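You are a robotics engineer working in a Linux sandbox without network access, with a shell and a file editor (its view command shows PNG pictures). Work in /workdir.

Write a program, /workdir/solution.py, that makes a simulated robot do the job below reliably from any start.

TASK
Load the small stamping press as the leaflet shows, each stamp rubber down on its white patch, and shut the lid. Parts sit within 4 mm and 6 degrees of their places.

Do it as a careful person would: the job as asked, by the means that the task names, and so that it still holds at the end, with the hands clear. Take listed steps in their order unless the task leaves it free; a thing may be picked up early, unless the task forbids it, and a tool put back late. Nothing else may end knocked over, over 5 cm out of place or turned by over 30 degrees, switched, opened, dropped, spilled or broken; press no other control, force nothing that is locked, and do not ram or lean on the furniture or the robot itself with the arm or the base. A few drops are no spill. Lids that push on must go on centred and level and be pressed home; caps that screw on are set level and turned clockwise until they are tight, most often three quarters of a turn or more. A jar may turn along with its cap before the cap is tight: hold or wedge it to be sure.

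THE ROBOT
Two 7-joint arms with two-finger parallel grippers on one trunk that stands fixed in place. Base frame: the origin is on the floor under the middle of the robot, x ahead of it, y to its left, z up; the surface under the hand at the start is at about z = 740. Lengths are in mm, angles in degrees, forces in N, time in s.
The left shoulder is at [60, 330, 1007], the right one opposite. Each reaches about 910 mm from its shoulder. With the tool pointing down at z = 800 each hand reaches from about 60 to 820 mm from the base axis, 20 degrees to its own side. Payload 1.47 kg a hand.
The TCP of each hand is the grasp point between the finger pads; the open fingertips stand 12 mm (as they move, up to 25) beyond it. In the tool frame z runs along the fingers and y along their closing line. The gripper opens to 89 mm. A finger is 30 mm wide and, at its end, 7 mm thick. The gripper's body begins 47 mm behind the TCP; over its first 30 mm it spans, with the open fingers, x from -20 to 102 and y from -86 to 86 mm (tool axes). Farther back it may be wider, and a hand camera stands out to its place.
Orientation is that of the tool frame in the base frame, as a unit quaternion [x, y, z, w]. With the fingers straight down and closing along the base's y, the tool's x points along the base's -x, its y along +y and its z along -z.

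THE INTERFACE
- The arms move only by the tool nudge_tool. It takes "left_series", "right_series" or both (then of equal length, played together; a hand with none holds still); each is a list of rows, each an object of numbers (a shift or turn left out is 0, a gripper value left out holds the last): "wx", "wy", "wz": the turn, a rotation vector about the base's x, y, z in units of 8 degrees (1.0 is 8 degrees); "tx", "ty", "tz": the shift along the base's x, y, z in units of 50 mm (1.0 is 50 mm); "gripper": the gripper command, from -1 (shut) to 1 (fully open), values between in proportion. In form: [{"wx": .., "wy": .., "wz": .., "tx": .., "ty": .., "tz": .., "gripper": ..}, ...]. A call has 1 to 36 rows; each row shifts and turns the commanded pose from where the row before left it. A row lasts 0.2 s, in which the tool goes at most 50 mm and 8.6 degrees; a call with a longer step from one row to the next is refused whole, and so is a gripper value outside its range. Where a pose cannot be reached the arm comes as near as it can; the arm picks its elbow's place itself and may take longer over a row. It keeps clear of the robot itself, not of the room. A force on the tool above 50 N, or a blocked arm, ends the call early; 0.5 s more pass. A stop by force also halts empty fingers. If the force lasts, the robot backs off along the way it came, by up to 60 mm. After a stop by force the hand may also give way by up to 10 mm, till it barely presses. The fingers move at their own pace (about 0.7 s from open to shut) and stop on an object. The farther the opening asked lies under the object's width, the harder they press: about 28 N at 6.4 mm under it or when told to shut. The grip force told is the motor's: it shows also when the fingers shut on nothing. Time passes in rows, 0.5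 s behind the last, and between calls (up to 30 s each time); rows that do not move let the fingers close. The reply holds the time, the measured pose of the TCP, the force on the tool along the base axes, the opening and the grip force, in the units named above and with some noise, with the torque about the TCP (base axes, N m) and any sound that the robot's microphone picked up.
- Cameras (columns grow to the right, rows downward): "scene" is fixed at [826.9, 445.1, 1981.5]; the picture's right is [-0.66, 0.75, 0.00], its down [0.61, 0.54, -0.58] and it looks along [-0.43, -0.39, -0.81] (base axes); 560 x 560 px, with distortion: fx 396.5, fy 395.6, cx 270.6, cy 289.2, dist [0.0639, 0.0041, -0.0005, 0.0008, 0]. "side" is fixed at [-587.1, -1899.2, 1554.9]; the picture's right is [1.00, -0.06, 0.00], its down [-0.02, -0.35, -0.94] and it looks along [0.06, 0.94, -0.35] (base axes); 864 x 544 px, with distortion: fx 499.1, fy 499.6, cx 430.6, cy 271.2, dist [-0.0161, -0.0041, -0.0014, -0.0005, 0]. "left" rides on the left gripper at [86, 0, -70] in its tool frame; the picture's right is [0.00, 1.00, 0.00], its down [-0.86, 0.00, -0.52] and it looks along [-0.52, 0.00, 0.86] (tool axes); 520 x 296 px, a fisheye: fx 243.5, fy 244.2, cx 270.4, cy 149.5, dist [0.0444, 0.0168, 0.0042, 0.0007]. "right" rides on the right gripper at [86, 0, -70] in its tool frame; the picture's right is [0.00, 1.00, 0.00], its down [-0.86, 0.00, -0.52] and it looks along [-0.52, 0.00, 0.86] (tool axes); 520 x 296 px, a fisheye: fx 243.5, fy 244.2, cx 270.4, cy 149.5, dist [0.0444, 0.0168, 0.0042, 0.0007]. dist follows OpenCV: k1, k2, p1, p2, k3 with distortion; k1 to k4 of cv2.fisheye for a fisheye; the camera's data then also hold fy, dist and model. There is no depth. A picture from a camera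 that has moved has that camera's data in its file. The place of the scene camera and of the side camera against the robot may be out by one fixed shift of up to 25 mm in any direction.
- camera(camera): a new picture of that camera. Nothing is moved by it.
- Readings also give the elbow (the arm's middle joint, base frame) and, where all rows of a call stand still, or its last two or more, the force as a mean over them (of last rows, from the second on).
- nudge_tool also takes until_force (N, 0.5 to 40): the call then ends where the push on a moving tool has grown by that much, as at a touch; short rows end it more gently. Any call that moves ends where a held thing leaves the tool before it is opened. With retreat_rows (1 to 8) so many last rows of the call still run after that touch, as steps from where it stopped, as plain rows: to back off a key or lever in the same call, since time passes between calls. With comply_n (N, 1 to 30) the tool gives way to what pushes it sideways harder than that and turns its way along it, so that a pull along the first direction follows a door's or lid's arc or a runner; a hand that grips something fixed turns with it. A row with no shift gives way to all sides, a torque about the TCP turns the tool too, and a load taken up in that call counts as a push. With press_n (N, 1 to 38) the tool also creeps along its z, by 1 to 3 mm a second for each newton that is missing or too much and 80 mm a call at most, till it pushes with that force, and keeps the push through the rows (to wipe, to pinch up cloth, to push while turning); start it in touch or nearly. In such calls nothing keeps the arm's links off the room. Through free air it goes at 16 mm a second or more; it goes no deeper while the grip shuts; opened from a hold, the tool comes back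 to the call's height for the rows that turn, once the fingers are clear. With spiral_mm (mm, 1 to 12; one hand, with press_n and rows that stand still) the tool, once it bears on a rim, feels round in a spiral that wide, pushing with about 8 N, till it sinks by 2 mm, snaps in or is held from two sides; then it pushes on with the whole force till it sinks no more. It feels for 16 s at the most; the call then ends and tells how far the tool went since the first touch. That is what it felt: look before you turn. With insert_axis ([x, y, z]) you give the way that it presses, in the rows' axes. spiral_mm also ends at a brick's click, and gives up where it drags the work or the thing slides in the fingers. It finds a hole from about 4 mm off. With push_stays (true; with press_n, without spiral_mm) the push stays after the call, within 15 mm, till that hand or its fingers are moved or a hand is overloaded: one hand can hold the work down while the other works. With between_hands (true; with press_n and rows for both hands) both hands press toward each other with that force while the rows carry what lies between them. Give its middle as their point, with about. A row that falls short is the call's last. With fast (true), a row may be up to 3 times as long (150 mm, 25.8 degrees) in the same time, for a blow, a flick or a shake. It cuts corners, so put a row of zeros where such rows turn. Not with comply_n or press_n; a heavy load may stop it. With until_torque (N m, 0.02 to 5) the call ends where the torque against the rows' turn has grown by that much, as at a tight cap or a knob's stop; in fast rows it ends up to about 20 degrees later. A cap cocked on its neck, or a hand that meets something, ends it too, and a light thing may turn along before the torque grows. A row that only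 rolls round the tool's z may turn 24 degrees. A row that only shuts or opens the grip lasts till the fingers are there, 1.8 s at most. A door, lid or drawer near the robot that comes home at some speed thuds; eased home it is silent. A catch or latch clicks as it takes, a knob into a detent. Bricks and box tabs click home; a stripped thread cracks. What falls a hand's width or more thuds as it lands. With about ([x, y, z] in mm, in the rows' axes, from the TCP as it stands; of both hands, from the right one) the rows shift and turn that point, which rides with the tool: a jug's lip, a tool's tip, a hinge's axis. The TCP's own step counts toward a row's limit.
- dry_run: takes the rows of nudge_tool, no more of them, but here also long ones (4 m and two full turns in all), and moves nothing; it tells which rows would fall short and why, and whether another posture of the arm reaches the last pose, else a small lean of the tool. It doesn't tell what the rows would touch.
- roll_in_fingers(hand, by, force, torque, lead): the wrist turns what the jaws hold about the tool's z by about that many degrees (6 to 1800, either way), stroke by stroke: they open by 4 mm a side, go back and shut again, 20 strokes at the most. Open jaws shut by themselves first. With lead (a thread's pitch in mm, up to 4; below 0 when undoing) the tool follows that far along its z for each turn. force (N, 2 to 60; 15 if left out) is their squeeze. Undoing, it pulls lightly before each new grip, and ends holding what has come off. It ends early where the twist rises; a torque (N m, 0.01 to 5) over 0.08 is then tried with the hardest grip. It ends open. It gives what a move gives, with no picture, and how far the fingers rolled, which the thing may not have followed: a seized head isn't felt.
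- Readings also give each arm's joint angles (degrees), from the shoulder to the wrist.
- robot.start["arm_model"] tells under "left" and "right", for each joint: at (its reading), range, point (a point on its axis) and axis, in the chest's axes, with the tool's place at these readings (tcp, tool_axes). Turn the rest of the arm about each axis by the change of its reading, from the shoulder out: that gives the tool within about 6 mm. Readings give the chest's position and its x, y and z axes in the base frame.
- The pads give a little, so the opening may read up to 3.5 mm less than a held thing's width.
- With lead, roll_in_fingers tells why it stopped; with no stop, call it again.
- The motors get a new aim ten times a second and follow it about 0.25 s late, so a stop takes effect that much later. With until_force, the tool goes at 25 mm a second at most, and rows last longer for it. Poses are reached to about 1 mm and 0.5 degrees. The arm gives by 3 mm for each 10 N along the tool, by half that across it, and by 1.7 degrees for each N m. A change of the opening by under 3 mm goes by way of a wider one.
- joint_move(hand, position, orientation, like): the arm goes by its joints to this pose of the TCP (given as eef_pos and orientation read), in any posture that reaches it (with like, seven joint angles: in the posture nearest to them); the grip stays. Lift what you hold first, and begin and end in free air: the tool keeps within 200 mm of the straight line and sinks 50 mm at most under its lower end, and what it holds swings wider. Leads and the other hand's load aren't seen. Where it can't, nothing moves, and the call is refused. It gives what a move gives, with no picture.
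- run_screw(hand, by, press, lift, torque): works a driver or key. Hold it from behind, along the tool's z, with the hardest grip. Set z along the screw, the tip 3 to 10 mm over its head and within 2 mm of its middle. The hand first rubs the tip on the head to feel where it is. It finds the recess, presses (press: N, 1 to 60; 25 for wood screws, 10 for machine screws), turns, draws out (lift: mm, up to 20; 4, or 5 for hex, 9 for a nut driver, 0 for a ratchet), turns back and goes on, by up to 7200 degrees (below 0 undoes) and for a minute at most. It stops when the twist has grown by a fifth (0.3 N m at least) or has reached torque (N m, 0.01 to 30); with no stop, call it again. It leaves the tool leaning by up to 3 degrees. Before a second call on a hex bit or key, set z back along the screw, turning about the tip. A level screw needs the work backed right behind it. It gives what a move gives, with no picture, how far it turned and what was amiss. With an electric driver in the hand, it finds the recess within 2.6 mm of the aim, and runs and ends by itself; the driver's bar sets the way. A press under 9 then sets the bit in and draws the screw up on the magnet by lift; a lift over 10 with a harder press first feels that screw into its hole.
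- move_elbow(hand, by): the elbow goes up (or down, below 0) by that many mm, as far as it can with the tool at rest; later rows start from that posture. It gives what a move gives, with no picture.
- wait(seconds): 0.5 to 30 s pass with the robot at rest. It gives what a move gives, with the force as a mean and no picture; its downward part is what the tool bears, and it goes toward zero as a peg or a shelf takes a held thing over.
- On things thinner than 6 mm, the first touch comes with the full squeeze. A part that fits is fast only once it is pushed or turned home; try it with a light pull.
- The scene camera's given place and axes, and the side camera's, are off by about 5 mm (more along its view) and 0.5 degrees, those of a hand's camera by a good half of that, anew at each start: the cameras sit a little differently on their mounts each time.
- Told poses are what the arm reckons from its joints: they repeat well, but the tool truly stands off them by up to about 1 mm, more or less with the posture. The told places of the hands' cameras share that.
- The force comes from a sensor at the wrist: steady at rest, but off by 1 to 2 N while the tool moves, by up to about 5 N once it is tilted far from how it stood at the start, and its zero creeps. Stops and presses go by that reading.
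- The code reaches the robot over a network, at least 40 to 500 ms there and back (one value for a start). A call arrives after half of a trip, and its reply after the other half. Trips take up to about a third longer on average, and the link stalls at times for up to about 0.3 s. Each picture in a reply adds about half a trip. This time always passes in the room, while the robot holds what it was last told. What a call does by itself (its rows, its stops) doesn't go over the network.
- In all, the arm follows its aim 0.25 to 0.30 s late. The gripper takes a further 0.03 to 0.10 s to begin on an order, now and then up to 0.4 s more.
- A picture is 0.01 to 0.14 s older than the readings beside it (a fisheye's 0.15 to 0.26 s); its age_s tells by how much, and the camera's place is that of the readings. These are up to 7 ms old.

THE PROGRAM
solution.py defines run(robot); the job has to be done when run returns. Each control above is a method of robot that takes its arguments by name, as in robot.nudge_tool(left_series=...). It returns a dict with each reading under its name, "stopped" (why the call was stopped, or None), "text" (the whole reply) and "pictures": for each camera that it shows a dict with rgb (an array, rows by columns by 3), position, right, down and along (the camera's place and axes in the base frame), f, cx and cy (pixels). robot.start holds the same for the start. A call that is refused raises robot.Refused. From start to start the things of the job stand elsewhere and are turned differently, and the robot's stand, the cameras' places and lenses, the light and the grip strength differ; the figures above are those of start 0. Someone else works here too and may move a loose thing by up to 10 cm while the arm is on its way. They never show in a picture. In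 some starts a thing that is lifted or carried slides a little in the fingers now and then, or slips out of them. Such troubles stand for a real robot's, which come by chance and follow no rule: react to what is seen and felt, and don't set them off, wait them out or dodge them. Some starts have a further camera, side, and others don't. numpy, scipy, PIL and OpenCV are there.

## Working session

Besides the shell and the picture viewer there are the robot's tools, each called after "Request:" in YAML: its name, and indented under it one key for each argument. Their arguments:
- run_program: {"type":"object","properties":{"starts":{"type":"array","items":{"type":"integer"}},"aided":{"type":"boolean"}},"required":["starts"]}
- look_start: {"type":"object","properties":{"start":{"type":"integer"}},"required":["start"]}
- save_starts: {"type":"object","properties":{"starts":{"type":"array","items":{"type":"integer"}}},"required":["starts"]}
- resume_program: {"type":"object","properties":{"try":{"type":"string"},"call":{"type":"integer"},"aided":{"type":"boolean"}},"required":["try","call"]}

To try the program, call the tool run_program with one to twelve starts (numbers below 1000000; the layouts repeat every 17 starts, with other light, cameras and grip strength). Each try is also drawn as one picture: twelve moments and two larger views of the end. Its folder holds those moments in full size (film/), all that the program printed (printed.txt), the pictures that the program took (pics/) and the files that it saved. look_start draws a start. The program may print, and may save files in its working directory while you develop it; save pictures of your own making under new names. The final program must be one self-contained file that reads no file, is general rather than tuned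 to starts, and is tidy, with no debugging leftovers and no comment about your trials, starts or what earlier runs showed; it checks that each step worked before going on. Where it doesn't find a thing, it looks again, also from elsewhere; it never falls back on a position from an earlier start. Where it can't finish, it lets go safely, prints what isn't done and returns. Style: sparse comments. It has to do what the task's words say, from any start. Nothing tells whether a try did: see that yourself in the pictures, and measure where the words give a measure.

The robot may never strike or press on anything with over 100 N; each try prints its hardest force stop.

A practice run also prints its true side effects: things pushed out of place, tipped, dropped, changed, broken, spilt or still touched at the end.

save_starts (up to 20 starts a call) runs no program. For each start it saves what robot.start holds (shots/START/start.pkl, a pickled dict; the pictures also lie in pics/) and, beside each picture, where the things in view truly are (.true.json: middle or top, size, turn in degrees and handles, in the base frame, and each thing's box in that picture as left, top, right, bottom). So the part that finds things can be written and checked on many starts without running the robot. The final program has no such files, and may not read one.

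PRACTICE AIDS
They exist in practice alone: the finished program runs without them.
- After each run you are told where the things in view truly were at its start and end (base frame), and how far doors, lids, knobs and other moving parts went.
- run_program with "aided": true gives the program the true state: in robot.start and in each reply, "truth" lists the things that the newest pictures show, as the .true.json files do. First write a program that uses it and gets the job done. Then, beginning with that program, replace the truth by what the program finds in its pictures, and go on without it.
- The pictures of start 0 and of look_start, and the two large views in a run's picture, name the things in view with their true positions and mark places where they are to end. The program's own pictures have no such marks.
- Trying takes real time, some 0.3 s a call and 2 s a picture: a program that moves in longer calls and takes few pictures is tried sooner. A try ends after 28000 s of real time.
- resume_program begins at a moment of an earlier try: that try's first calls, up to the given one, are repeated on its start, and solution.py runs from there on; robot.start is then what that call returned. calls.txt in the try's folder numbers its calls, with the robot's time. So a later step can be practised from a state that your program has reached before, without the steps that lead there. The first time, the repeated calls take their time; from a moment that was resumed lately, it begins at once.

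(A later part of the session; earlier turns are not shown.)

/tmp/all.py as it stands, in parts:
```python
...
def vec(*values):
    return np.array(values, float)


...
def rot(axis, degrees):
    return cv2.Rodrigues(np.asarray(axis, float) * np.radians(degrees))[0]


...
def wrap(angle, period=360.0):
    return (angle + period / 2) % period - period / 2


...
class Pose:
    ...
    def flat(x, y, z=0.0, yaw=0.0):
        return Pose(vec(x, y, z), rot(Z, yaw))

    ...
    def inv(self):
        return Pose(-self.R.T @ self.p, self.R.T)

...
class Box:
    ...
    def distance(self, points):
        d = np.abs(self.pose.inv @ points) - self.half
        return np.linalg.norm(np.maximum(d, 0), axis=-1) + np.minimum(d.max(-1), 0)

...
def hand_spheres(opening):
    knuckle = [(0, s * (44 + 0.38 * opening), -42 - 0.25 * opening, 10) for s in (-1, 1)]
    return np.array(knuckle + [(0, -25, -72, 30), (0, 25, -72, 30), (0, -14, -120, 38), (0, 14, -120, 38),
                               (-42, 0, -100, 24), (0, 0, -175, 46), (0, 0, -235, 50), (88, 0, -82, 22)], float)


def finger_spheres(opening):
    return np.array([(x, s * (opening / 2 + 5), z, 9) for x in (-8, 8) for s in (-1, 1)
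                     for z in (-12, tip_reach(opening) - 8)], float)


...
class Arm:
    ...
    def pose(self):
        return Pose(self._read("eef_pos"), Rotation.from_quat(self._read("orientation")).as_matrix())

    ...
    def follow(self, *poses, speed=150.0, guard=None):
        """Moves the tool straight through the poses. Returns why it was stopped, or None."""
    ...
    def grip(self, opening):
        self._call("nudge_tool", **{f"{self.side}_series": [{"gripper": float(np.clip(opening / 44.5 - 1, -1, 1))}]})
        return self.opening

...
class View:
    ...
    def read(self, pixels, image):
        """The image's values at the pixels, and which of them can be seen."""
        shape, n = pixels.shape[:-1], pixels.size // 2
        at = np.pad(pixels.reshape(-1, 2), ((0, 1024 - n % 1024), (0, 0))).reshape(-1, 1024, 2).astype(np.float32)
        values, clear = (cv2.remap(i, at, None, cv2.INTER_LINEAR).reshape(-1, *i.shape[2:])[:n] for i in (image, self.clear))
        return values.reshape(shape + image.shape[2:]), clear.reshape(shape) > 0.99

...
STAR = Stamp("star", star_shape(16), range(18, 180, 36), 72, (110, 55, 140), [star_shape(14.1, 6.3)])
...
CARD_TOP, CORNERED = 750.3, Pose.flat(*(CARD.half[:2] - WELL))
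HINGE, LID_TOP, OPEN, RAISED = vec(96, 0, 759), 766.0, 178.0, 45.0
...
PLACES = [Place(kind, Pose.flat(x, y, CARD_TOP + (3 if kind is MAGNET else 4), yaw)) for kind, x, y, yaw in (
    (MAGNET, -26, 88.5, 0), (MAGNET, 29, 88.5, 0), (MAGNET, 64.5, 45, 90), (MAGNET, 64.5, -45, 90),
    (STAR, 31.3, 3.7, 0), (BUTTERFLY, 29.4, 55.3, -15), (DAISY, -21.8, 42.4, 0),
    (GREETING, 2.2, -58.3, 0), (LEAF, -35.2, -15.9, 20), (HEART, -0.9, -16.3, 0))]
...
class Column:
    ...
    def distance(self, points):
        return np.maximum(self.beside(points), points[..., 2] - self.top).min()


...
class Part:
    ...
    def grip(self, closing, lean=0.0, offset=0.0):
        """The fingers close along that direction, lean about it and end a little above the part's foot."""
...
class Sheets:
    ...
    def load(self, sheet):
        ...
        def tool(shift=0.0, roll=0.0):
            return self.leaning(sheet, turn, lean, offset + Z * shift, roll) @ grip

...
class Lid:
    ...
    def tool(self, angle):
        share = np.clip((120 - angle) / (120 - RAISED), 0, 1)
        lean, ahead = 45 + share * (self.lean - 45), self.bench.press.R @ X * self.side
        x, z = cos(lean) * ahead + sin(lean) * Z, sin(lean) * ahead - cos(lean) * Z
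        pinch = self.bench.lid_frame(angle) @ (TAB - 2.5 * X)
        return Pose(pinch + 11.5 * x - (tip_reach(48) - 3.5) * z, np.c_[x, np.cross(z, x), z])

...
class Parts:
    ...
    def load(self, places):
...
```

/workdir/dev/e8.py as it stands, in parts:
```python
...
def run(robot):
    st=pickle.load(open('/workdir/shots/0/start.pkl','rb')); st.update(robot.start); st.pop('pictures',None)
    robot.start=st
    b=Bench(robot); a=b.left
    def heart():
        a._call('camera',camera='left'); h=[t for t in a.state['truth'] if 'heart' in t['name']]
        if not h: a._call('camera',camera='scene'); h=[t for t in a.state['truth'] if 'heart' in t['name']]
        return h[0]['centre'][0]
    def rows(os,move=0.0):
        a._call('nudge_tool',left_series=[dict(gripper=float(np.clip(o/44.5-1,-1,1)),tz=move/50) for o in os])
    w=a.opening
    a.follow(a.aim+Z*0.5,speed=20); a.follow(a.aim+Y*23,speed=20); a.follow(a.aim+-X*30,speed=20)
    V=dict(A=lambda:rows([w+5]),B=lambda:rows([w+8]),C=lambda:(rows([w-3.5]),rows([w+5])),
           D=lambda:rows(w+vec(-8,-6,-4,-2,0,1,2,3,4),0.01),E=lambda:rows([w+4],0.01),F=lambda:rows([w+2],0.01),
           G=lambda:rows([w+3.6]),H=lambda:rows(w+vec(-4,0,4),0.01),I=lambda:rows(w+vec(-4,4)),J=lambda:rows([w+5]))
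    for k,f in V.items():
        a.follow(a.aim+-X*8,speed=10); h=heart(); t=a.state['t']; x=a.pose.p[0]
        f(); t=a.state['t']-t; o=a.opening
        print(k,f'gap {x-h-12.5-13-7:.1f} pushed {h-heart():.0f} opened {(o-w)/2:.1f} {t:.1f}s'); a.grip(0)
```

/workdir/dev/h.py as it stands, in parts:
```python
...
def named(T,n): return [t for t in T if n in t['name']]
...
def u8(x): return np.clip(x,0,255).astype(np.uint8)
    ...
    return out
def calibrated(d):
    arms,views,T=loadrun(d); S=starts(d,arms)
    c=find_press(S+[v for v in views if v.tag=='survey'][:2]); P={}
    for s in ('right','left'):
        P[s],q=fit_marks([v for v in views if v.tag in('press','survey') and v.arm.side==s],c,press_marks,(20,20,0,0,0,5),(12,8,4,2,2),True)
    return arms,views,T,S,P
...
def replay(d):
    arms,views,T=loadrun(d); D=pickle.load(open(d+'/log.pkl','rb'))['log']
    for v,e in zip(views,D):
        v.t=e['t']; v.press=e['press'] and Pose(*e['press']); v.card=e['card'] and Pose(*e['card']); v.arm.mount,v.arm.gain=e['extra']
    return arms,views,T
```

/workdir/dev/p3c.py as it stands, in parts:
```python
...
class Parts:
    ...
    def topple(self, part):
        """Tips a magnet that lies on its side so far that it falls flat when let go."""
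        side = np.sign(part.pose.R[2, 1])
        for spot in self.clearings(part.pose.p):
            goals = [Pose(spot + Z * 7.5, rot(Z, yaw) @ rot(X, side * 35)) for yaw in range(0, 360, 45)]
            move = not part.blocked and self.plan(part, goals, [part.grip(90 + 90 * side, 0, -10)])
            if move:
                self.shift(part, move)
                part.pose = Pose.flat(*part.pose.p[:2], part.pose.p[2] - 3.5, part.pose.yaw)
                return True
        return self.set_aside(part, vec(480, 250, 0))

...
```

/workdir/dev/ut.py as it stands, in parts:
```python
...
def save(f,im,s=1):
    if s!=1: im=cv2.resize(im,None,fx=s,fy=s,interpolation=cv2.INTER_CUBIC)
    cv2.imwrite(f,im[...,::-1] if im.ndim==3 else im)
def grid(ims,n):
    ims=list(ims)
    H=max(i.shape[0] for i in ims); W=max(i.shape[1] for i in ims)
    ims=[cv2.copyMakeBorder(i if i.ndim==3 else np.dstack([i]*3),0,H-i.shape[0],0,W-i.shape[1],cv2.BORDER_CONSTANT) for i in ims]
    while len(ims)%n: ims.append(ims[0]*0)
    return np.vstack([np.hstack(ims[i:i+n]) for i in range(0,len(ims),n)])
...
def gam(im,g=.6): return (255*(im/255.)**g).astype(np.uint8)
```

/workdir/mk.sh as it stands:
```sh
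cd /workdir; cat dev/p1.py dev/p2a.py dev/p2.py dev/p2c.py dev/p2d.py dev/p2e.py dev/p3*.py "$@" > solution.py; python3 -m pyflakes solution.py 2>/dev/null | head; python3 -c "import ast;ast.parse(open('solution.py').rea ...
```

Request:
resume_program:
  try: "022_start41"
  call: 669
  aided: true

```text
start 41: the program ran to its end; ended at 1065 s after 54 calls; force stops 0; side effects: wp butterfly is still touched; picture: runs/025_start41/film.png
truly, at the start (base frame, mm): small stamping press middle [608.0, -35.0, 749.0], turned 171.0 degrees; daisy rubber stamp middle [695.0, 412.0, 752.0], turned 90.0 degrees; butterfly rubber stamp middle [695.0, 348.0, 752.0], turned 90.0 degrees; star rubber stamp middle [697.0, 284.0, 752.0], turned 90.0 degrees; leaf rubber stamp middle [628.0, 420.0, 752.0], turned 90.0 degrees; heart rubber stamp middle [628.0, 372.0, 752.0], turned 90.0 degrees; greeting rubber stamp middle [628.0, 298.0, 752.0], turned 90.0 degrees; teal magnet middle [525.0, 260.0, 752.0], turned -170.0 degrees; teal magnet middle [384.0, 363.0, 744.0], turned -1.0 degrees; teal magnet middle [450.0, 225.0, 744.0], turned 91.0 degrees; teal magnet middle [452.0, 85.0, 744.0], turned 56.0 degrees; lilac card panel middle [598.0, -253.0, 803.0], turned -77.0 degrees; magnetic grid sheet middle [606.0, -292.0, 820.0], turned -77.0 degrees; thick foam pad middle [615.0, -331.0, 820.0], turned 103.0 degrees; small press lid middle [421.0, -5.0, 760.0], turned to 178.0 degrees (shut 0.0, open 178.0); stamp board middle [610.0, 350.0, 744.0], turned -90.0 degrees
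truly, at the end (base frame, mm): small stamping press middle [608.0, -34.0, 749.0], turned 171.0 degrees; daisy rubber stamp middle [695.0, 412.0, 752.0], turned 90.0 degrees; butterfly rubber stamp middle [585.0, 371.0, 752.0], turned 90.0 degrees; star rubber stamp middle [599.0, -19.0, 754.0], turned -81.0 degrees; leaf rubber stamp middle [628.0, 420.0, 752.0], turned 90.0 degrees; heart rubber stamp middle [546.0, 372.0, 752.0], turned 91.0 degrees; greeting rubber stamp middle [628.0, 298.0, 752.0], turned 90.0 degrees; teal magnet middle [644.0, -112.0, 753.0], turned 171.0 degrees; teal magnet middle [576.0, 33.0, 753.0], turned 81.0 degrees; teal magnet middle [589.0, -103.0, 753.0], turned 171.0 degrees; teal magnet middle [562.0, -54.0, 753.0], turned 81.0 degrees; lilac card panel middle [632.0, -21.0, 750.0], turned 171.0 degrees; magnetic grid sheet middle [612.0, -36.0, 749.0], turned 171.0 degrees; thick foam pad middle [612.0, -35.0, 746.0], turned 171.0 degrees; stamp board middle [610.0, 350.0, 744.0], turned -90.0 degrees; teal napkin middle [617.0, 612.0, 762.0], its own corners [[526.0, 675.0, 783.0], [540.0, 547.0, 744.0], [700.0, 553.0, 744.0], [675.0, 673.0, 744.0]], 29% lying open
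truly, parts that move: small press lid turns from 0 (shut) to 178 (open) degrees: 178 at the start, 44.5 to 178 on the way, 178 at the end
A gap 0.1 pushed 6 opened 2.4 1.4s
B gap -0.3 pushed 6 opened 4.0 1.2s
C gap -0.3 pushed 6 opened 2.2 2.5s
D gap 0.0 pushed 8 opened 1.8 3.3s
E gap 0.0 pushed 3 opened 2.0 1.2s
F gap 0.2 pushed 1 opened 1.0 1.5s
G gap -0.1 pushed 7 opened 2.0 1.2s
H gap 0.0 pushed 7 opened 2.2 1.5s
I gap 0.0 pushed 8 opened 2.2 1.7s
J gap -0.1 pushed 6 opened 2.4 1.2s
```

```bash
cd /workdir && python3 - <<'E'
s=open('dev/e8.py').read()
a=s.index("    V=dict("); b=s.index("    for k,f in V.items()")
s=s[:a]+'''    V={f"{i} +{o} dz{m}":(lambda o=o,m=m:rows([w+o],m)) for i,(o,m) in enumerate([(4,.01),(2,.01),(3,.01),(5,.01),(4,.01),(2,.01),(3,.2),(4,.2),(5,.2),(2,0),(4,0),(3,.01),(4,.01),(6,.01),(2,.2)])}
'''+s[b:]
s=s.replace("a.aim+-X*8","a.aim+-X*7")
open('dev/e8.py','w').write(s)
E
sh mk.sh dev/e8.py
```

```text
(no output)
```

Request:
resume_program:
  try: "022_start41"
  call: 669
  aided: true

```text
start 41: the program ran to its end; ended at 1080 s after 78 calls; force stops 0; side effects: wp butterfly is still touched; picture: runs/026_start41/film.png
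truly, at the start (base frame, mm): small stamping press middle [608.0, -35.0, 749.0], turned 171.0 degrees; daisy rubber stamp middle [695.0, 412.0, 752.0], turned 90.0 degrees; butterfly rubber stamp middle [695.0, 348.0, 752.0], turned 90.0 degrees; star rubber stamp middle [697.0, 284.0, 752.0], turned 90.0 degrees; leaf rubber stamp middle [628.0, 420.0, 752.0], turned 90.0 degrees; heart rubber stamp middle [628.0, 372.0, 752.0], turned 90.0 degrees; greeting rubber stamp middle [628.0, 298.0, 752.0], turned 90.0 degrees; teal magnet middle [525.0, 260.0, 752.0], turned -170.0 degrees; teal magnet middle [384.0, 363.0, 744.0], turned -1.0 degrees; teal magnet middle [450.0, 225.0, 744.0], turned 91.0 degrees; teal magnet middle [452.0, 85.0, 744.0], turned 56.0 degrees; lilac card panel middle [598.0, -253.0, 803.0], turned -77.0 degrees; magnetic grid sheet middle [606.0, -292.0, 820.0], turned -77.0 degrees; thick foam pad middle [615.0, -331.0, 820.0], turned 103.0 degrees; small press lid middle [421.0, -5.0, 760.0], turned to 178.0 degrees (shut 0.0, open 178.0); stamp board middle [610.0, 350.0, 744.0], turned -90.0 degrees
truly, at the end (base frame, mm): small stamping press middle [608.0, -34.0, 749.0], turned 171.0 degrees; daisy rubber stamp middle [695.0, 412.0, 752.0], turned 90.0 degrees; butterfly rubber stamp middle [556.0, 371.0, 752.0], turned 90.0 degrees; star rubber stamp middle [599.0, -19.0, 754.0], turned -81.0 degrees; leaf rubber stamp middle [628.0, 420.0, 752.0], turned 90.0 degrees; heart rubber stamp middle [516.0, 371.0, 752.0], turned 90.0 degrees; greeting rubber stamp middle [628.0, 298.0, 752.0], turned 90.0 degrees; teal magnet middle [644.0, -112.0, 753.0], turned 171.0 degrees; teal magnet middle [576.0, 33.0, 753.0], turned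 81.0 degrees; teal magnet middle [589.0, -103.0, 753.0], turned 171.0 degrees; teal magnet middle [562.0, -54.0, 753.0], turned 81.0 degrees; lilac card panel middle [632.0, -21.0, 750.0], turned 171.0 degrees; magnetic grid sheet middle [612.0, -36.0, 749.0], turned 171.0 degrees; stamp board middle [610.0, 350.0, 744.0], turned -90.0 degrees; teal napkin middle [617.0, 612.0, 762.0], its own corners [[526.0, 675.0, 783.0], [540.0, 547.0, 744.0], [700.0, 553.0, 744.0], [675.0, 673.0, 744.0]], 29% lying open; small press lid middle [421.0, -5.0, 760.0], turned to 178.0 degrees (shut 0.0, open 178.0)
truly, parts that move: small press lid turns from 0 (shut) to 178 (open) degrees: 178 at the start, 178 to 178 on the way, 178 at the end
0 +4 dz0.01 gap 0.1 pushed 6 opened 2.0 1.3s
1 +2 dz0.01 gap -0.5 pushed 6 opened 1.0 1.5s
2 +3 dz0.01 gap -0.4 pushed 2 opened 1.4 1.5s
3 +5 dz0.01 gap -0.4 pushed 5 opened 2.4 1.5s
4 +4 dz0.01 gap 0.2 pushed 3 opened 2.0 1.2s
5 +2 dz0.01 gap -0.1 pushed 5 opened 1.0 1.5s
6 +3 dz0.2 gap -0.3 pushed 7 opened 1.4 1.5s
7 +4 dz0.2 gap 0.0 pushed 6 opened 2.0 1.2s
8 +5 dz0.2 gap -0.2 pushed 4 opened 2.4 1.2s
9 +2 dz0 gap -0.1 pushed 2 opened 1.0 1.5s
10 +4 dz0 gap 0.1 pushed 6 opened 2.0 1.4s
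11 +3 dz0.01 gap 0.2 pushed 4 opened 1.4 1.5s
12 +4 dz0.01 gap -0.3 pushed 3 opened 2.0 1.2s
13 +6 dz0.01 gap 0.0 pushed 5 opened 3.0 1.2s
14 +2 dz0.2 gap 0.0 pushed 8 opened 1.0 1.5s
```

```bash
cd /workdir && python3 - <<'E'
s=open('dev/e8.py').read()
a=s.index("    V={f"); 
s=s[:a]+'''    out=[]
    for gap,o,hold in [(3.5,5,0)]*4+[(5,5,0)]*3+[(2.5,3.5,0)]*3+[(0,5,w-3.3)]*4+[(2.5,5,w-3.3)]*2:
        a.grip(hold)
        h=heart(); a.follow(a.aim+-X*(a.pose.p[0]-h-32.5+1),speed=10); h=heart()
        if gap: a.follow(a.aim+X*gap,speed=10)
        x=a.pose.p[0]; f=a.state['left_gripper_force']
        rows([w+o])
        out.append(f'gap {x-h-32.5:.1f} +{o} grip {f} pushed {h-heart():.0f}')
        if hold: rows([w+9])
    print('\\n'.join(out))
'''
open('dev/e8.py','w').write(s)
E
sh mk.sh dev/e8.py
```

```text
(no output)
```

Request:
resume_program:
  try: "022_start41"
  call: 669
  aided: true

```text
start 41: the program ran to its end; ended at 1100 s after 117 calls; force stops 0; side effects: none; picture: runs/027_start41/film.png
truly, at the start (base frame, mm): small stamping press middle [608.0, -35.0, 749.0], turned 171.0 degrees; daisy rubber stamp middle [695.0, 412.0, 752.0], turned 90.0 degrees; butterfly rubber stamp middle [695.0, 348.0, 752.0], turned 90.0 degrees; star rubber stamp middle [697.0, 284.0, 752.0], turned 90.0 degrees; leaf rubber stamp middle [628.0, 420.0, 752.0], turned 90.0 degrees; heart rubber stamp middle [628.0, 372.0, 752.0], turned 90.0 degrees; greeting rubber stamp middle [628.0, 298.0, 752.0], turned 90.0 degrees; teal magnet middle [525.0, 260.0, 752.0], turned -170.0 degrees; teal magnet middle [384.0, 363.0, 744.0], turned -1.0 degrees; teal magnet middle [450.0, 225.0, 744.0], turned 91.0 degrees; teal magnet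 middle [452.0, 85.0, 744.0], turned 56.0 degrees; lilac card panel middle [598.0, -253.0, 803.0], turned -77.0 degrees; magnetic grid sheet middle [606.0, -292.0, 820.0], turned -77.0 degrees; thick foam pad middle [615.0, -331.0, 820.0], turned 103.0 degrees; small press lid middle [421.0, -5.0, 760.0], turned to 178.0 degrees (shut 0.0, open 178.0); stamp board middle [610.0, 350.0, 744.0], turned -90.0 degrees
truly, at the end (base frame, mm): small stamping press middle [608.0, -34.0, 749.0], turned 171.0 degrees; daisy rubber stamp middle [695.0, 412.0, 752.0], turned 90.0 degrees; butterfly rubber stamp middle [613.0, 371.0, 752.0], turned 90.0 degrees; star rubber stamp middle [599.0, -19.0, 754.0], turned -81.0 degrees; leaf rubber stamp middle [628.0, 420.0, 752.0], turned 90.0 degrees; heart rubber stamp middle [574.0, 372.0, 752.0], turned 91.0 degrees; greeting rubber stamp middle [628.0, 298.0, 752.0], turned 90.0 degrees; teal magnet middle [644.0, -112.0, 753.0], turned 171.0 degrees; teal magnet middle [576.0, 33.0, 753.0], turned 81.0 degrees; teal magnet middle [589.0, -103.0, 753.0], turned 171.0 degrees; teal magnet middle [562.0, -54.0, 753.0], turned 81.0 degrees; lilac card panel middle [632.0, -21.0, 750.0], turned 171.0 degrees; magnetic grid sheet middle [612.0, -36.0, 749.0], turned 171.0 degrees; stamp board middle [610.0, 350.0, 744.0], turned -90.0 degrees; teal napkin middle [617.0, 612.0, 762.0], its own corners [[526.0, 675.0, 783.0], [540.0, 547.0, 744.0], [700.0, 553.0, 744.0], [675.0, 673.0, 744.0]], 29% lying open; press leaflet middle [860.0, 78.0, 873.0], turned -89.0 degrees
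truly, parts that move: small press lid turns from 0 (shut) to 178 (open) degrees: 178 at the start, 178 to 178 on the way, 178 at the end
gap 4.2 +5 grip 27.7 pushed 1
gap 3.6 +5 grip 27.9 pushed 3
gap 3.0 +5 grip 27.9 pushed 0
gap 3.4 +5 grip 27.6 pushed 1
gap 4.4 +5 grip 28.6 pushed 0
gap 5.6 +5 grip 27.7 pushed 0
gap 5.3 +5 grip 27.5 pushed 0
gap 2.0 +3.5 grip 28.3 pushed 4
gap 3.1 +3.5 grip 28.1 pushed 0
gap 2.3 +3.5 grip 27.8 pushed 0
gap 0.3 +5 grip 8.5 pushed 3
gap -0.1 +5 grip 8.4 pushed 7
gap 1.1 +5 grip 8.1 pushed 2
gap 0.7 +5 grip 8.6 pushed 2
gap 2.5 +5 grip 8.4 pushed 0
gap 2.3 +5 grip 8.5 pushed 4
```

```bash
cd /workdir && cat > dev/errs.py <<'E'
exec(open('/workdir/dev/h.py').read())
TRUE=[(-26,87),(29,87),(63,45),(63,-45)]
rows=[]
for d in sys.argv[1:]:
    D=pickle.load(open(d+'/log.pkl','rb'))['log']
    if 'is loaded' not in open(d+'/printed.txt').read(): continue
    es=[e for e in D if e['tag']=='look_over' and e['truth']][-4:]
    yaw=np.mean([wrap(Pose(*e['press']).yaw-Pose(*D[-1]['press']).yaw) for e in D[-2:]])+Pose(*D[-1]['press']).yaw
    T=D[-1]['truth']; pr=named(T,'stamping press')[0]; P=Pose.flat(*pr['centre'][:2],0,yaw)@Pose.flat(-3.5,0)
    r=[(P.inv@Pose(*D[-1]['press']).p)[:2]]
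    for n,g in [('foam',vec(0,0,0)),('grid',vec(0,0,0)),('lilac',CORNERED.p)]+[('teal',CORNERED@vec(*xy,0)) for xy in TRUE]+[(pl.kind.name.split()[1],(CORNERED@pl.pose@Pose.flat(0,1.53*(pl.kind is STAR))).p) for pl in PLACES[4:]]:
        c=[(P.inv@vec(*t['centre'])-g)[:2] for t in named(T,n)]
        r.append(min(c,key=np.linalg.norm) if c else vec(np.nan,np.nan))
    rows.append(r)
    print(d[-7:],' '.join(f'{x:4.1f},{y:4.1f}' for x,y in r))
rows=np.array(rows)
print('       ',' '.join(f'{n:^9}' for n in 'mine foam grid card m1 m2 m3 m4 star butt daisy greet leaf heart'.split()))
print('mean   ',' '.join(f'{x:4.1f},{y:4.1f}' for x,y in np.nanmean(rows,0))); print('sd     ',' '.join(f'{x:4.1f},{y:4.1f}' for x,y in np.nanstd(rows,0)))
E
python3 dev/errs.py runs/019_start37 runs/022_start*
```

```text
start37 -0.4,-0.7 -0.9, 1.0 -0.7,-0.4  0.5, 0.3  0.9, 1.8  1.3, 1.5  1.4,-0.1  0.9,-0.4 -0.9, 1.6 -0.8,-0.4 -0.2,-0.2  1.1, 0.6 -0.5, 0.7  0.2,-0.5
start36 -1.7, 1.3 -0.5, 1.0 -0.5,-0.0 -0.4,-0.1 -0.7, 1.9  0.3, 1.0  1.4, 0.1  0.7, 1.1  0.2, 0.8 -1.0, 0.7 -0.8, 0.5  1.5, 0.2 -0.2, 1.7 -0.5, 0.2
start41 -0.4, 0.0 -0.6, 0.4  0.2, 1.5 -0.2, 1.5  0.9, 2.7  1.2, 5.2  0.9,-0.2  0.4, 1.7  1.4,-0.7  0.4, 0.4 -0.2, 1.2  1.6, 1.7  1.1, 1.0  1.3, 0.7
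start44 -0.7,-0.8  0.4, 0.5 -0.6, 0.3  0.1, 1.0  1.4, 2.1  1.4, 1.6  0.1, 1.7  0.7, 2.4 -1.6, 1.0 -2.3, 0.2 -0.7, 0.3 -0.9, 0.6 -0.2,-0.5 -1.9,-0.5
start49 -0.2, 0.8  0.4, 0.5 -0.6, 0.4  0.0, 0.4 -0.2, 1.4  0.4, 2.1  0.8, 0.0  0.7, 1.9  0.2, 1.2 -1.7, 0.1 -0.1, 0.1 -0.1, 1.3  1.2, 0.7 -0.5, 0.3
          mine      foam      grid      card       m1        m2        m3        m4       star      butt      daisy     greet     leaf      heart  
mean    -0.7, 0.1 -0.2, 0.7 -0.4, 0.3 -0.0, 0.6  0.5, 2.0  0.9, 2.3  0.9, 0.3  0.7, 1.4 -0.1, 0.8 -1.1, 0.2 -0.4, 0.4  0.6, 0.9  0.3, 0.7 -0.3, 0.0
sd       0.6, 0.8  0.5, 0.3  0.3, 0.6  0.3, 0.5  0.8, 0.4  0.5, 1.5  0.5, 0.7  0.1, 1.0  1.0, 0.8  0.9, 0.4  0.3, 0.5  1.0, 0.5  0.7, 0.7  1.1, 0.5
```

```bash
cd /workdir && for s in 36 44; do echo == $s; awk '$1>=340' runs/022_start$s/trace.txt | grep -v " track \| refit \| around \| known \| tab \| hover \| held \| sits " | cut -c1-120 | sed 's/ stamp//; s/the //; s/  l o.*//; s/  r o.*/ R/' | tr '\n' ';' | sed 's/inspect/i/g; s/a magnet/m/g' | cut -c1-4200; echo; done
```

```text
== 36
341 side None 6.1 R;343 pushed 0.00 R;343 pushed 0.00 R;343 pushed 0.00 R;346 floor None 0.68 R;366 ladder 19.7 -0.00 R;369 ladder None R;378 card [-18.1 -16.7  -0. ] 0.12 R;390 slide [-0.9 -2.3  0. ] None R;395 card [-18.1 -17.8  -0. ] 0.13 R;427 i m [763.4 392.5 743.6] 96 [ 0. -0.  1.] 1.0;444 down -1.1 12 21 0.00;450 miss fingers got no hold of m ;459 i m None;468 i m None;476 i m None;496 i m [778.  451.4 742.6] 145 [ 0. -0.  1.] 1.0;509 down -0.36 12 21 1.2;532 put [-0.4 -0.5 -1.1];547 i m [777.3 310.1 743.1] 96 [ 0. -0.  1.] 1.0;567 down -1.6 40 49 3.2;594 put [ 0.2  0.8 -0.1];604 miss place for m was not free ;613 i m [777.8 310.8 742.8] 96 [ 0. -0.  1.] 1.0;634 down -1.4 40 49 3.2;658 put [ 0.   1.1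 -2.4];672 i m [711.4 425.1 743.4] 33 [-0. -0.  1.] 1.0;685 down 6.9 12 21 0.00;686 miss fingers got no hold of m ;692 i m [711.9 425.3 744.1] 33 [-0. -0.  1.] 1.0;700 miss m is no longer there ;711 i m [711.8 425.1 743.5] 33 [-0. -0.  1.] 1.0;727 down -0.84 12 17 2.5;748 put [-0.2  0.3 -1.3];761 i m [439.3 169.6 745.5] 33 [ 0. -0.  1.] 0.90;775 down -2.7 12 21 0.00;791 put [-0.3 -0.1  0.1];806 i m [458.   54.8 745.4] 54 [0. 0. 1.] 0.95;821 down -2.5 12 21 0.00;840 put [ 0.1 -0.  -0.3];860 i m [545.5 -33.2 753. ] 90 [0. 0. 1.] 0.95;867 i m [545.7 -33.6 753. ] 90 [0. 0. 1.] 0.99;882 down -0.05 12 21.0 0.00;900 put [ 0.5 -0.  -0.1];919 i m [545.  -33.2 752.6] 90 [0. 0. 1.] 1.0;923 card [-17.1 -17.5   0. ] -0.02 R;932 i star [693.5 233.6 753.1] -90 [0. 0. 1.] 1.0;974 swing 45.0 None [ 1.1 -2.6 -0.6] R;993 i star [693.4 233.4 752.8] -90 [0. 0. 1.] 1.0;1013 down -3.1 29 38 1.0;1030 put [ 0.2 -0.3  4.3];1060 swing 178.0 None [ 0.5 -1.   1.9] R;1080 i star [765.3 309.9 744.9] -90 [0. 0. 1.] 1.0;1097 down -3.1 29 38 0.00;1119 put [-0.1  0.   0.1];1134 i butterfly [694.2 297.2 752.9] -90 [ 0. -0.  1.] 1.0;1152 down -3.3 26 35 1.2;1174 put [-0.5  0.4 -0.8];1189 i daisy [694.9 361.1 753.3] 0 [ 0. -0.  1.] 0.97;1208 down -4.0 40 49 0.00;1227 put [-0.  -0.9 -0.3];1326 swing 45.0 None [ 0.4 -2.5 -0.4] R;1343 i greeting None;1352 i greeting [626.8 247.5 753.7] -90 [-0.  0.  1.] 0.96;1370 down -3.2 18 27 0.00;1385 put [0.3 0.  8.1];1414 swing 178.0 None [ 0.9 -1.2  3. ] R;1434 i greeting None;1442 i greeting [550.1 315.  753.4] -89 [0. 0. 1.] 0.94;1460 down -3.0 18 27 1.2;1482 put [ 0.1  0.2 -0.7];1499 i greeting [688.6 -59.8 754.8] 91 [ 0. -0.  1.] 0.95;1509 i leaf [627.8 368.9 753.1] 90 [0.1 0.  1. ] 0.84;1524 down -2.7 19 28 1.2;1546 put [-0.5 -0.1 -1.6];1560 i heart None;1568 i heart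 [626.7 321.2 753.2] -90 [0. 0. 1.] 0.99;1588 down -2.9 25 34 0.00;1610 put [-0.3  0.3 -2. ];1666 swing 0.00 None [ 0.1 -0.4 -0.5];1668 NOTE nudge_tool heard: thud;END fo1.1 gr0.5 li0.5 te0.8 te0.9 te0.3 te1.5 st0.8 bu1.1 da1.0 gr1.2 le2.1 he0.8 lid[-0.2];

== 44
359 side None 7.1 R;362 pushed 0.66 R;362 pushed 0.66 R;362 pushed 0.66 R;364 floor None 1.1 R;383 ladder 20.8 None R;387 ladder None R;395 card [-17.9 -17.   -0. ] 0.14 R;426 i m [755.2 360.5 743.4] 46 [-0.  0.  1.] 0.97;444 down 8.7 12 21 0.00;446 miss fingers got no hold of m ;454 i m [755.3 360.5 743.3] 46 [-0.  0.  1.] 0.98;477 down 0.53 12 17 2.5;497 put [ 0.  -0.2  0.5];514 i m [629.7 164.9 743.3] 46 [0. 0. 1.] 1.0;528 down 0.80 12 21 0.00;551 put [-0.1 -0.3  0.3];568 i m [383.8 310.5 744.1] 97 [-0.  0.  1.] 1.0;609 swing 45.0 None [-0.6  0.1 -0. ] R;630 i m [383.8 310.2 743.5] 97 [-0.  0.  1.] 0.96;652 down 0.56 12 21 0.00;668 put [ 0.3  0.  -0.1];682 i m [446.3 205.3 744.1] 150 [0. 0. 1.] 0.93;696 down -0.26 12 21 0.00;712 put [0.5 0.1 8.2];725 i m [460.2 281.2 743.7] 96 [0. 0. 1.] 1.0;743 down 0.22 12 21 0.00;763 put [ 0.1  0.  -0.1];777 i m None;789 i m None;796 NOTE wait heard: thud;800 i m None;815 i m None;824 i m None;834 i m None;862 swing 178.0 None [-0.7  0.1  0.7] R;914 swing 178.0 None [-0.6  1.   1.9];933 i m [435.6 354.8 743. ] 98 [0. 0. 1.] 1.0;952 down 0.97 12 21 0.00;976 put [0.3 0.6 0.5];991 i m [515.1 340.  751.2] 150 [ 0. -0.  1.] 1.0;1009 down 0.56 12 21 0.00;1032 put [-0.4  0.2  0.3];1048 i m [369.8 375.1 743.3] 96 [-0.  0.  1.] 1.0;1069 down 0.80 12 21 0.00;1090 put [0.4 0.2 0.1];1112 i m [338.   22.3 752.6] 80 [0. 0. 1.] 1.0;1117 card [-17.4 -16.4  -0. ] 0.19 R;1127 i star [694.7 284.7 753. ] -90 [0. 0. 1.] 1.0;1150 down -1.8 29 38 0.00;1173 put [ 0.1  0.1 -1.3];1189 i butterfly None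;1199 i butterfly [694.4 348.3 752.6] -90 [0. 0. 1.] 0.99;1218 down -1.2 26 35 1.2;1242 put [-0.1 -0.1 -0.5];1258 i daisy None;1267 i daisy [694.9 412.3 752.3] -90 [0. 0. 1.] 0.99;1291 down -1.5 40 49 0.00;1316 put [ 0.7  0.2 -1.4];1332 i greeting None;1342 i greeting [627.8 298.7 753.1] -90 [0. 0. 1.] 0.97;1365 down -1.3 18 27 0.00;1389 put [ 0.1 -1.  -0.5];1405 i leaf None;1415 i leaf [627.2 420.8 753.8] -90 [0. 0. 1.] 0.91;1432 down -2.2 19 28 1.0;1456 put [-0.3 -0.8  0.4];1472 i leaf [427.2 -61.6 754.8] 101 [0.1 0.  1. ] 0.91;1481 i leaf [426.9 -61.7 755.2] 101 [0.1 0.  1. ] 0.91;1497 down -1.1 19 25.0 1.0;1517 put [-0.1  0.1 -0.2];1536 i heart None;1545 i heart [626.9 372.1 752.5] -90 [0. 0. 1.] 0.96;1568 down -1.2 25 34 0.00;1592 put [ 0.1 -1.2 -1.5];1653 swing 0.00 None [-0.3  0.5  0.2];END fo0.6 gr0.7 li1.1 te1.9 te1.7 te2.0 te2.5 st2.0 bu2.2 da0.8 gr1.4 le0.5 he2.1 lid[-0.2];
```

View /workdir/runs/022_start44/film.png

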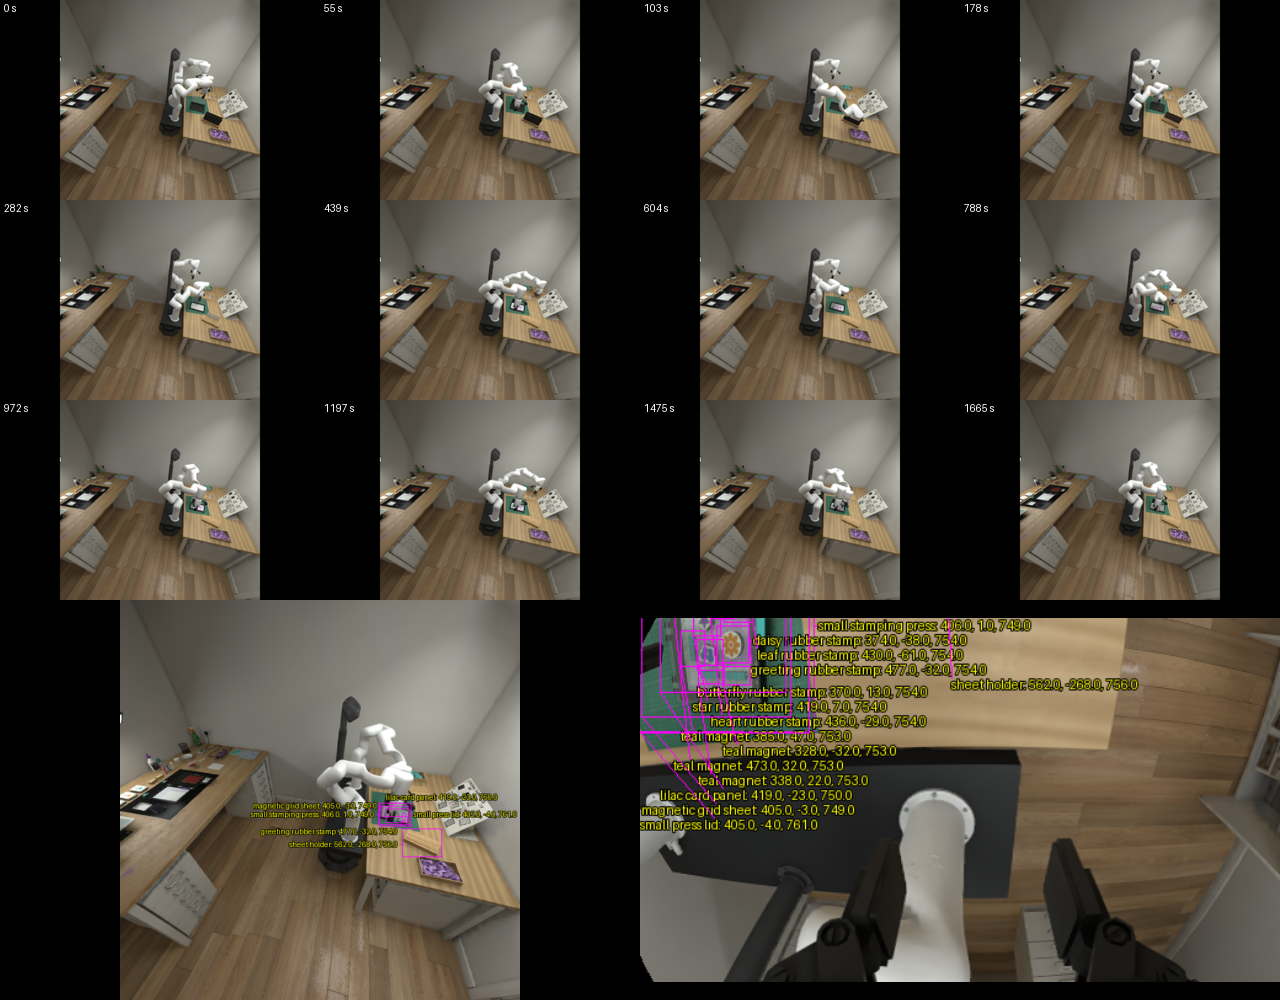

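```bash
cd /workdir && python3 - <<'E'
import pickle
D=pickle.load(open('runs/022_start44/log.pkl','rb'))['log']
print([(round(e['t']),[t['now'] for t in e['truth'] if 'now' in t]) for e in D if 600<e['t']<870 and e['truth']])
E
awk '$1>=580 && $1<=610 || $1>=830 && $1<=920' runs/022_start44/trace.txt | cut -c1-150; awk '$1>=567 && $1<=606' runs/022_start36/trace.txt | cut -c1-200; awk '$1>=1630' runs/022_start36/trace.txt | cut -c1-200
```

```text
[(613, [45.1]), (625, [45.1]), (630, [45.1]), (639, [45.1]), (678, [45.0]), (682, [45.0]), (688, [45.0]), (720, [44.9]), (725, [44.9]), (734, [44.9]), (773, [44.8]), (777, [44.8]), (785, [44.8]), (789, [44.8]), (796, [-0.5]), (800, [-0.5]), (810, [-0.5]), (815, [-0.5]), (820, [-0.5]), (824, [-0.5]), (830, [-0.5]), (834, [-0.5])]
585 track False 0.00 0.00 0.00  r o61.5
592 tab 1 45 None [0.3 0.1 0.1]  r o61.5
609 swing 45.0 None [-0.6  0.1 -0. ]  r o47.9 |magnet [  0.4   0.4 749. ] y0 t0
834 inspect a magnet None  l o17.3
862 swing 178.0 None [-0.7  0.1  0.7]  r o44.9
870 track False 0.85 0.81 0.29  r o61.5
870 tab 0.00 0.53 0.51  r o61.5
881 track False 0.88 0.88 -0.19  l o61.9
889 tab 1 45 None [0.5 0.  0.9]  l o61.9
914 swing 178.0 None [-0.6  1.   1.9]  l o47.9 |lilac  [-17.9 -17.  750. ] y0 t0
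567 down -1.6 40 49 3.2  l o49.2
570 held  l o40.0 |teal m hand[-5.5 -0.7 23.2] y-90 t0
578 track False 0.50 1.6 0.09  l o40.0
578 hover False  l o40.0 |teal m hand[-4.4 -0.4 24. ] y90 t0
594 put [ 0.2  0.8 -0.1]  l o40.0 |teal m hand[-4.5 -0.9 23.4] y-90 t0
604 track False 0.98 1.7 -0.09  l o45.2
604 miss the place for a magnet was not free 
1633 track False 0.33 1.2 -1.6  l o62.0
1643 tab -1 45 None [-0.2  0.3 -0.1]  l o62.0
1666 swing 0.00 None [ 0.1 -0.4 -0.5]  l o48.0 |teal m [ 46.5  27.  753. ] y90 t0
1668 NOTE nudge_tool heard: thud
1674 track False 0.85 0.29 0.28  l o62.0
1674 tab 0.00 1.0 0.42  l o62.0
END fo1.1 gr0.5 li0.5 te0.8 te0.9 te0.3 te1.5 st0.8 bu1.1 da1.0 gr1.2 le2.1 he0.8 lid[-0.2]
```

```bash
cd /workdir && cat > /tmp/a.py <<'E'
exec(open('/workdir/dev/h.py').read())
arms,views,T=replay('runs/022_start44')
for v in views:
    if 770<v.t<840:
        lid=Box(v.press@Pose(HINGE,rot(Y,45))@Pose.flat(-93,0,2),(94,115,2.5)); f=finger_spheres(v.opening); h=hand_spheres(v.opening)
        print(round(v.t),v.tag,v.press.inv@v.tool.p,'fingers',(lid.distance(v.tool@f[:,:3])-f[:,3]).min().round(),'hand',(lid.distance(v.tool@h[:,:3])-h[:,3]).min().round())
arms,views,T=replay('runs/022_start36')
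vs=[v for v in views if 577<v.t<579 or 1632<v.t<1634]+[v for v in views if v.tag=='calibrate'][:4]
print(arms['left'].mount,arms['right'].mount)
save('v/a.png',grid([gam(u8(v.rgb),.75) for v in vs],3))
E
python3 /tmp/a.py; awk '$2>=788 && $2<=797' runs/022_start44/calls.txt
```

```text
773 close_views [ 132.8  -124.56  822.5 ] fingers 35.0 hand 60.0
777 close_views [  47.05 -151.44  822.7 ] fingers 16.0 hand 30.0
785 close_views [106.35 -96.29 823.5 ] fingers 18.0 hand 63.0
789 close_views [  72.43 -179.91  823.2 ] fingers 42.0 hand 60.0
796 close_views [  61.72 -102.98  823.2 ] fingers -8.0 hand 17.0
800 close_views [  62.15 -103.1   823.1 ] fingers -8.0 hand 18.0
810 close_views [ 256.17 -167.23  823.3 ] fingers 149.0 hand 144.0
815 close_views [240.21 -79.98 823.1 ] fingers 128.0 hand 118.0
820 close_views [ 287.49 -145.7   823.2 ] fingers 171.0 hand 170.0
824 close_views [ 209.28 -101.43  823.  ] fingers 94.0 hand 113.0
830 close_views [ 209.7  -146.81  822.6 ] fingers 99.0 hand 125.0
834 close_views [ 287.04 -100.74  823.  ] fingers 168.0 hand 170.0
[ 0.32  0.61  3.13 -0.17  0.07 -0.39] [ 1.01  1.17  5.01 -0.49  0.48 -0.4 ]
367 789.4 s wait
368 789.9 s camera
369 792.8 s joint_move
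370 794.4 s joint_move
371 796.0 s wait
372 796.6 s camera
```

View /workdir/v/a.png

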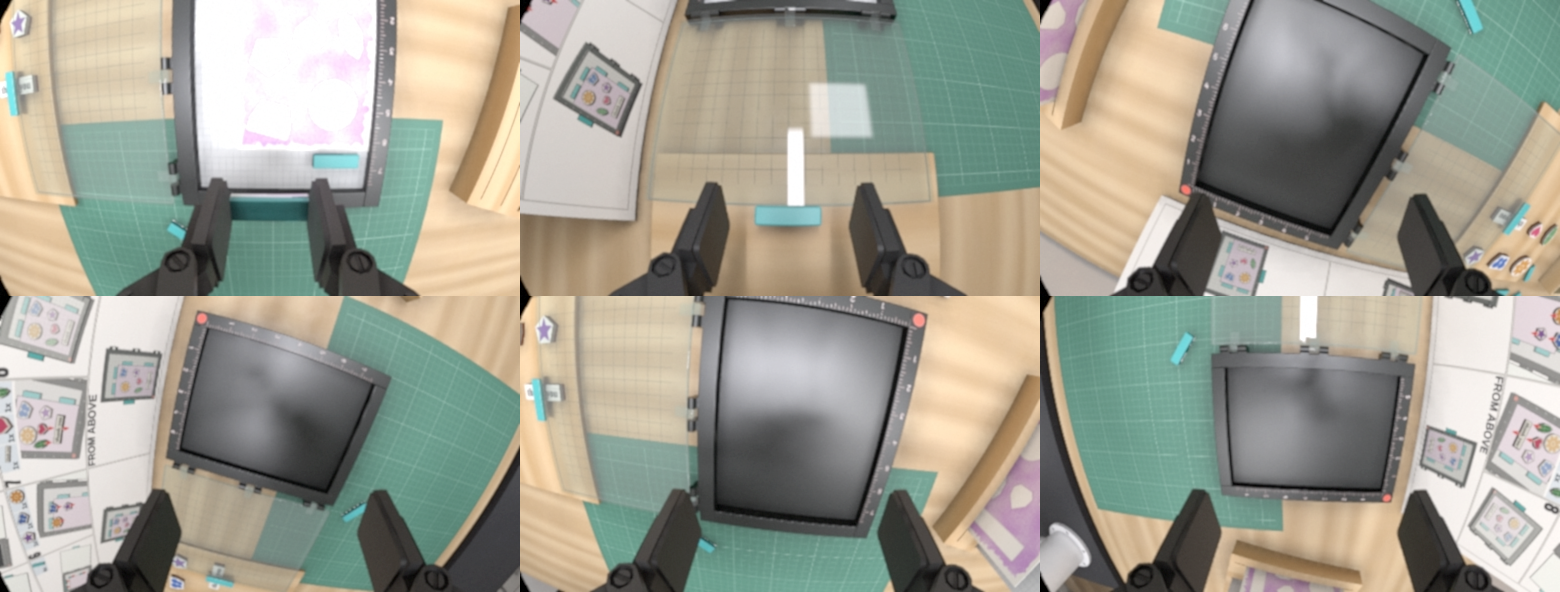

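```bash
cd /workdir && awk '$1>=974 && $1<=994 || $1>=1232 && $1<=1345' runs/022_start36/trace.txt | grep "around\|inspect" | cut -c1-330; cat > /tmp/a.py <<'E'
exec(open('/workdir/dev/h.py').read())
arms,views,T=replay('runs/022_start36')
vs=[v for v in views if 974<v.t<994 or 1326<v.t<1340]
print([(v.tag,v.t) for v in vs])
save('v/a.png',grid([gam(u8(v.rgb),.75) for v in vs],3))
E
python3 /tmp/a.py
```

```text
978 around [693.5 233.6] [('magne', 0.61, 391.0, 229.0), ('e hea', 0.89, 629.0, 320.0), ('magne', 0.53, 699.0, 532.0), ('e lea', 0.85, 623.0, 368.0), ('e but', 0.94, 692.0, 298.0), ('e dai', 0.89, 692.0, 363.0)]  l o17.2
993 inspect the star stamp [693.4 233.4 752.8] -90 [0. 0. 1.] 1.0  l o17.2
1239 around [613.9 -46.1] [('magne', 0.61, 391.0, 229.0), ('e hea', 0.89, 629.0, 320.0), ('magne', 0.53, 699.0, 532.0), ('e lea', 0.85, 623.0, 368.0)]  l o44.8
1247 around [620. 220.] [('magne', 0.61, 391.0, 229.0), ('magne', 0.53, 699.0, 532.0), ('e lea', 0.85, 623.0, 368.0), ('e hea', 0.91, 625.0, 323.0)]  l o44.8
1256 around [580. 430.] [('magne', 0.61, 391.0, 229.0), ('magne', 0.53, 699.0, 532.0), ('e lea', 0.85, 623.0, 368.0), ('e hea', 0.91, 625.0, 323.0)]  l o44.8
1265 around [420. 280.] [('magne', 0.61, 391.0, 229.0), ('magne', 0.53, 699.0, 532.0), ('e lea', 0.85, 623.0, 368.0), ('e hea', 0.91, 625.0, 323.0)]  l o44.8
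1274 around [720.  60.] [('magne', 0.61, 391.0, 229.0), ('magne', 0.53, 699.0, 532.0), ('e lea', 0.85, 623.0, 368.0), ('e hea', 0.91, 625.0, 323.0), ('e lea', 0.59, 940.0, 14.0), ('e hea', 0.72, 932.0, -12.0)]  l o44.8
1283 around [430.  20.] [('magne', 0.61, 391.0, 229.0), ('magne', 0.53, 699.0, 532.0), ('e lea', 0.85, 623.0, 368.0), ('e hea', 0.91, 625.0, 323.0), ('e lea', 0.59, 940.0, 14.0), ('e hea', 0.72, 932.0, -12.0)]  l o44.8
1330 around [615.8 243.8] [('magne', 0.61, 391.0, 229.0), ('magne', 0.53, 699.0, 532.0), ('e lea', 0.85, 623.0, 368.0), ('e lea', 0.59, 940.0, 14.0), ('e hea', 0.72, 932.0, -12.0), ('e gre', 0.79, 626.0, 247.0), ('e hea', 0.91, 625.0, 323.0)]  l o44.8
1343 inspect the greeting stamp None  l o44.8
[('look_over', 978.0), ('close_views', 989.4), ('close_views', 992.9), ('look_over', 1329.8), ('close_views', 1339.1)]
```

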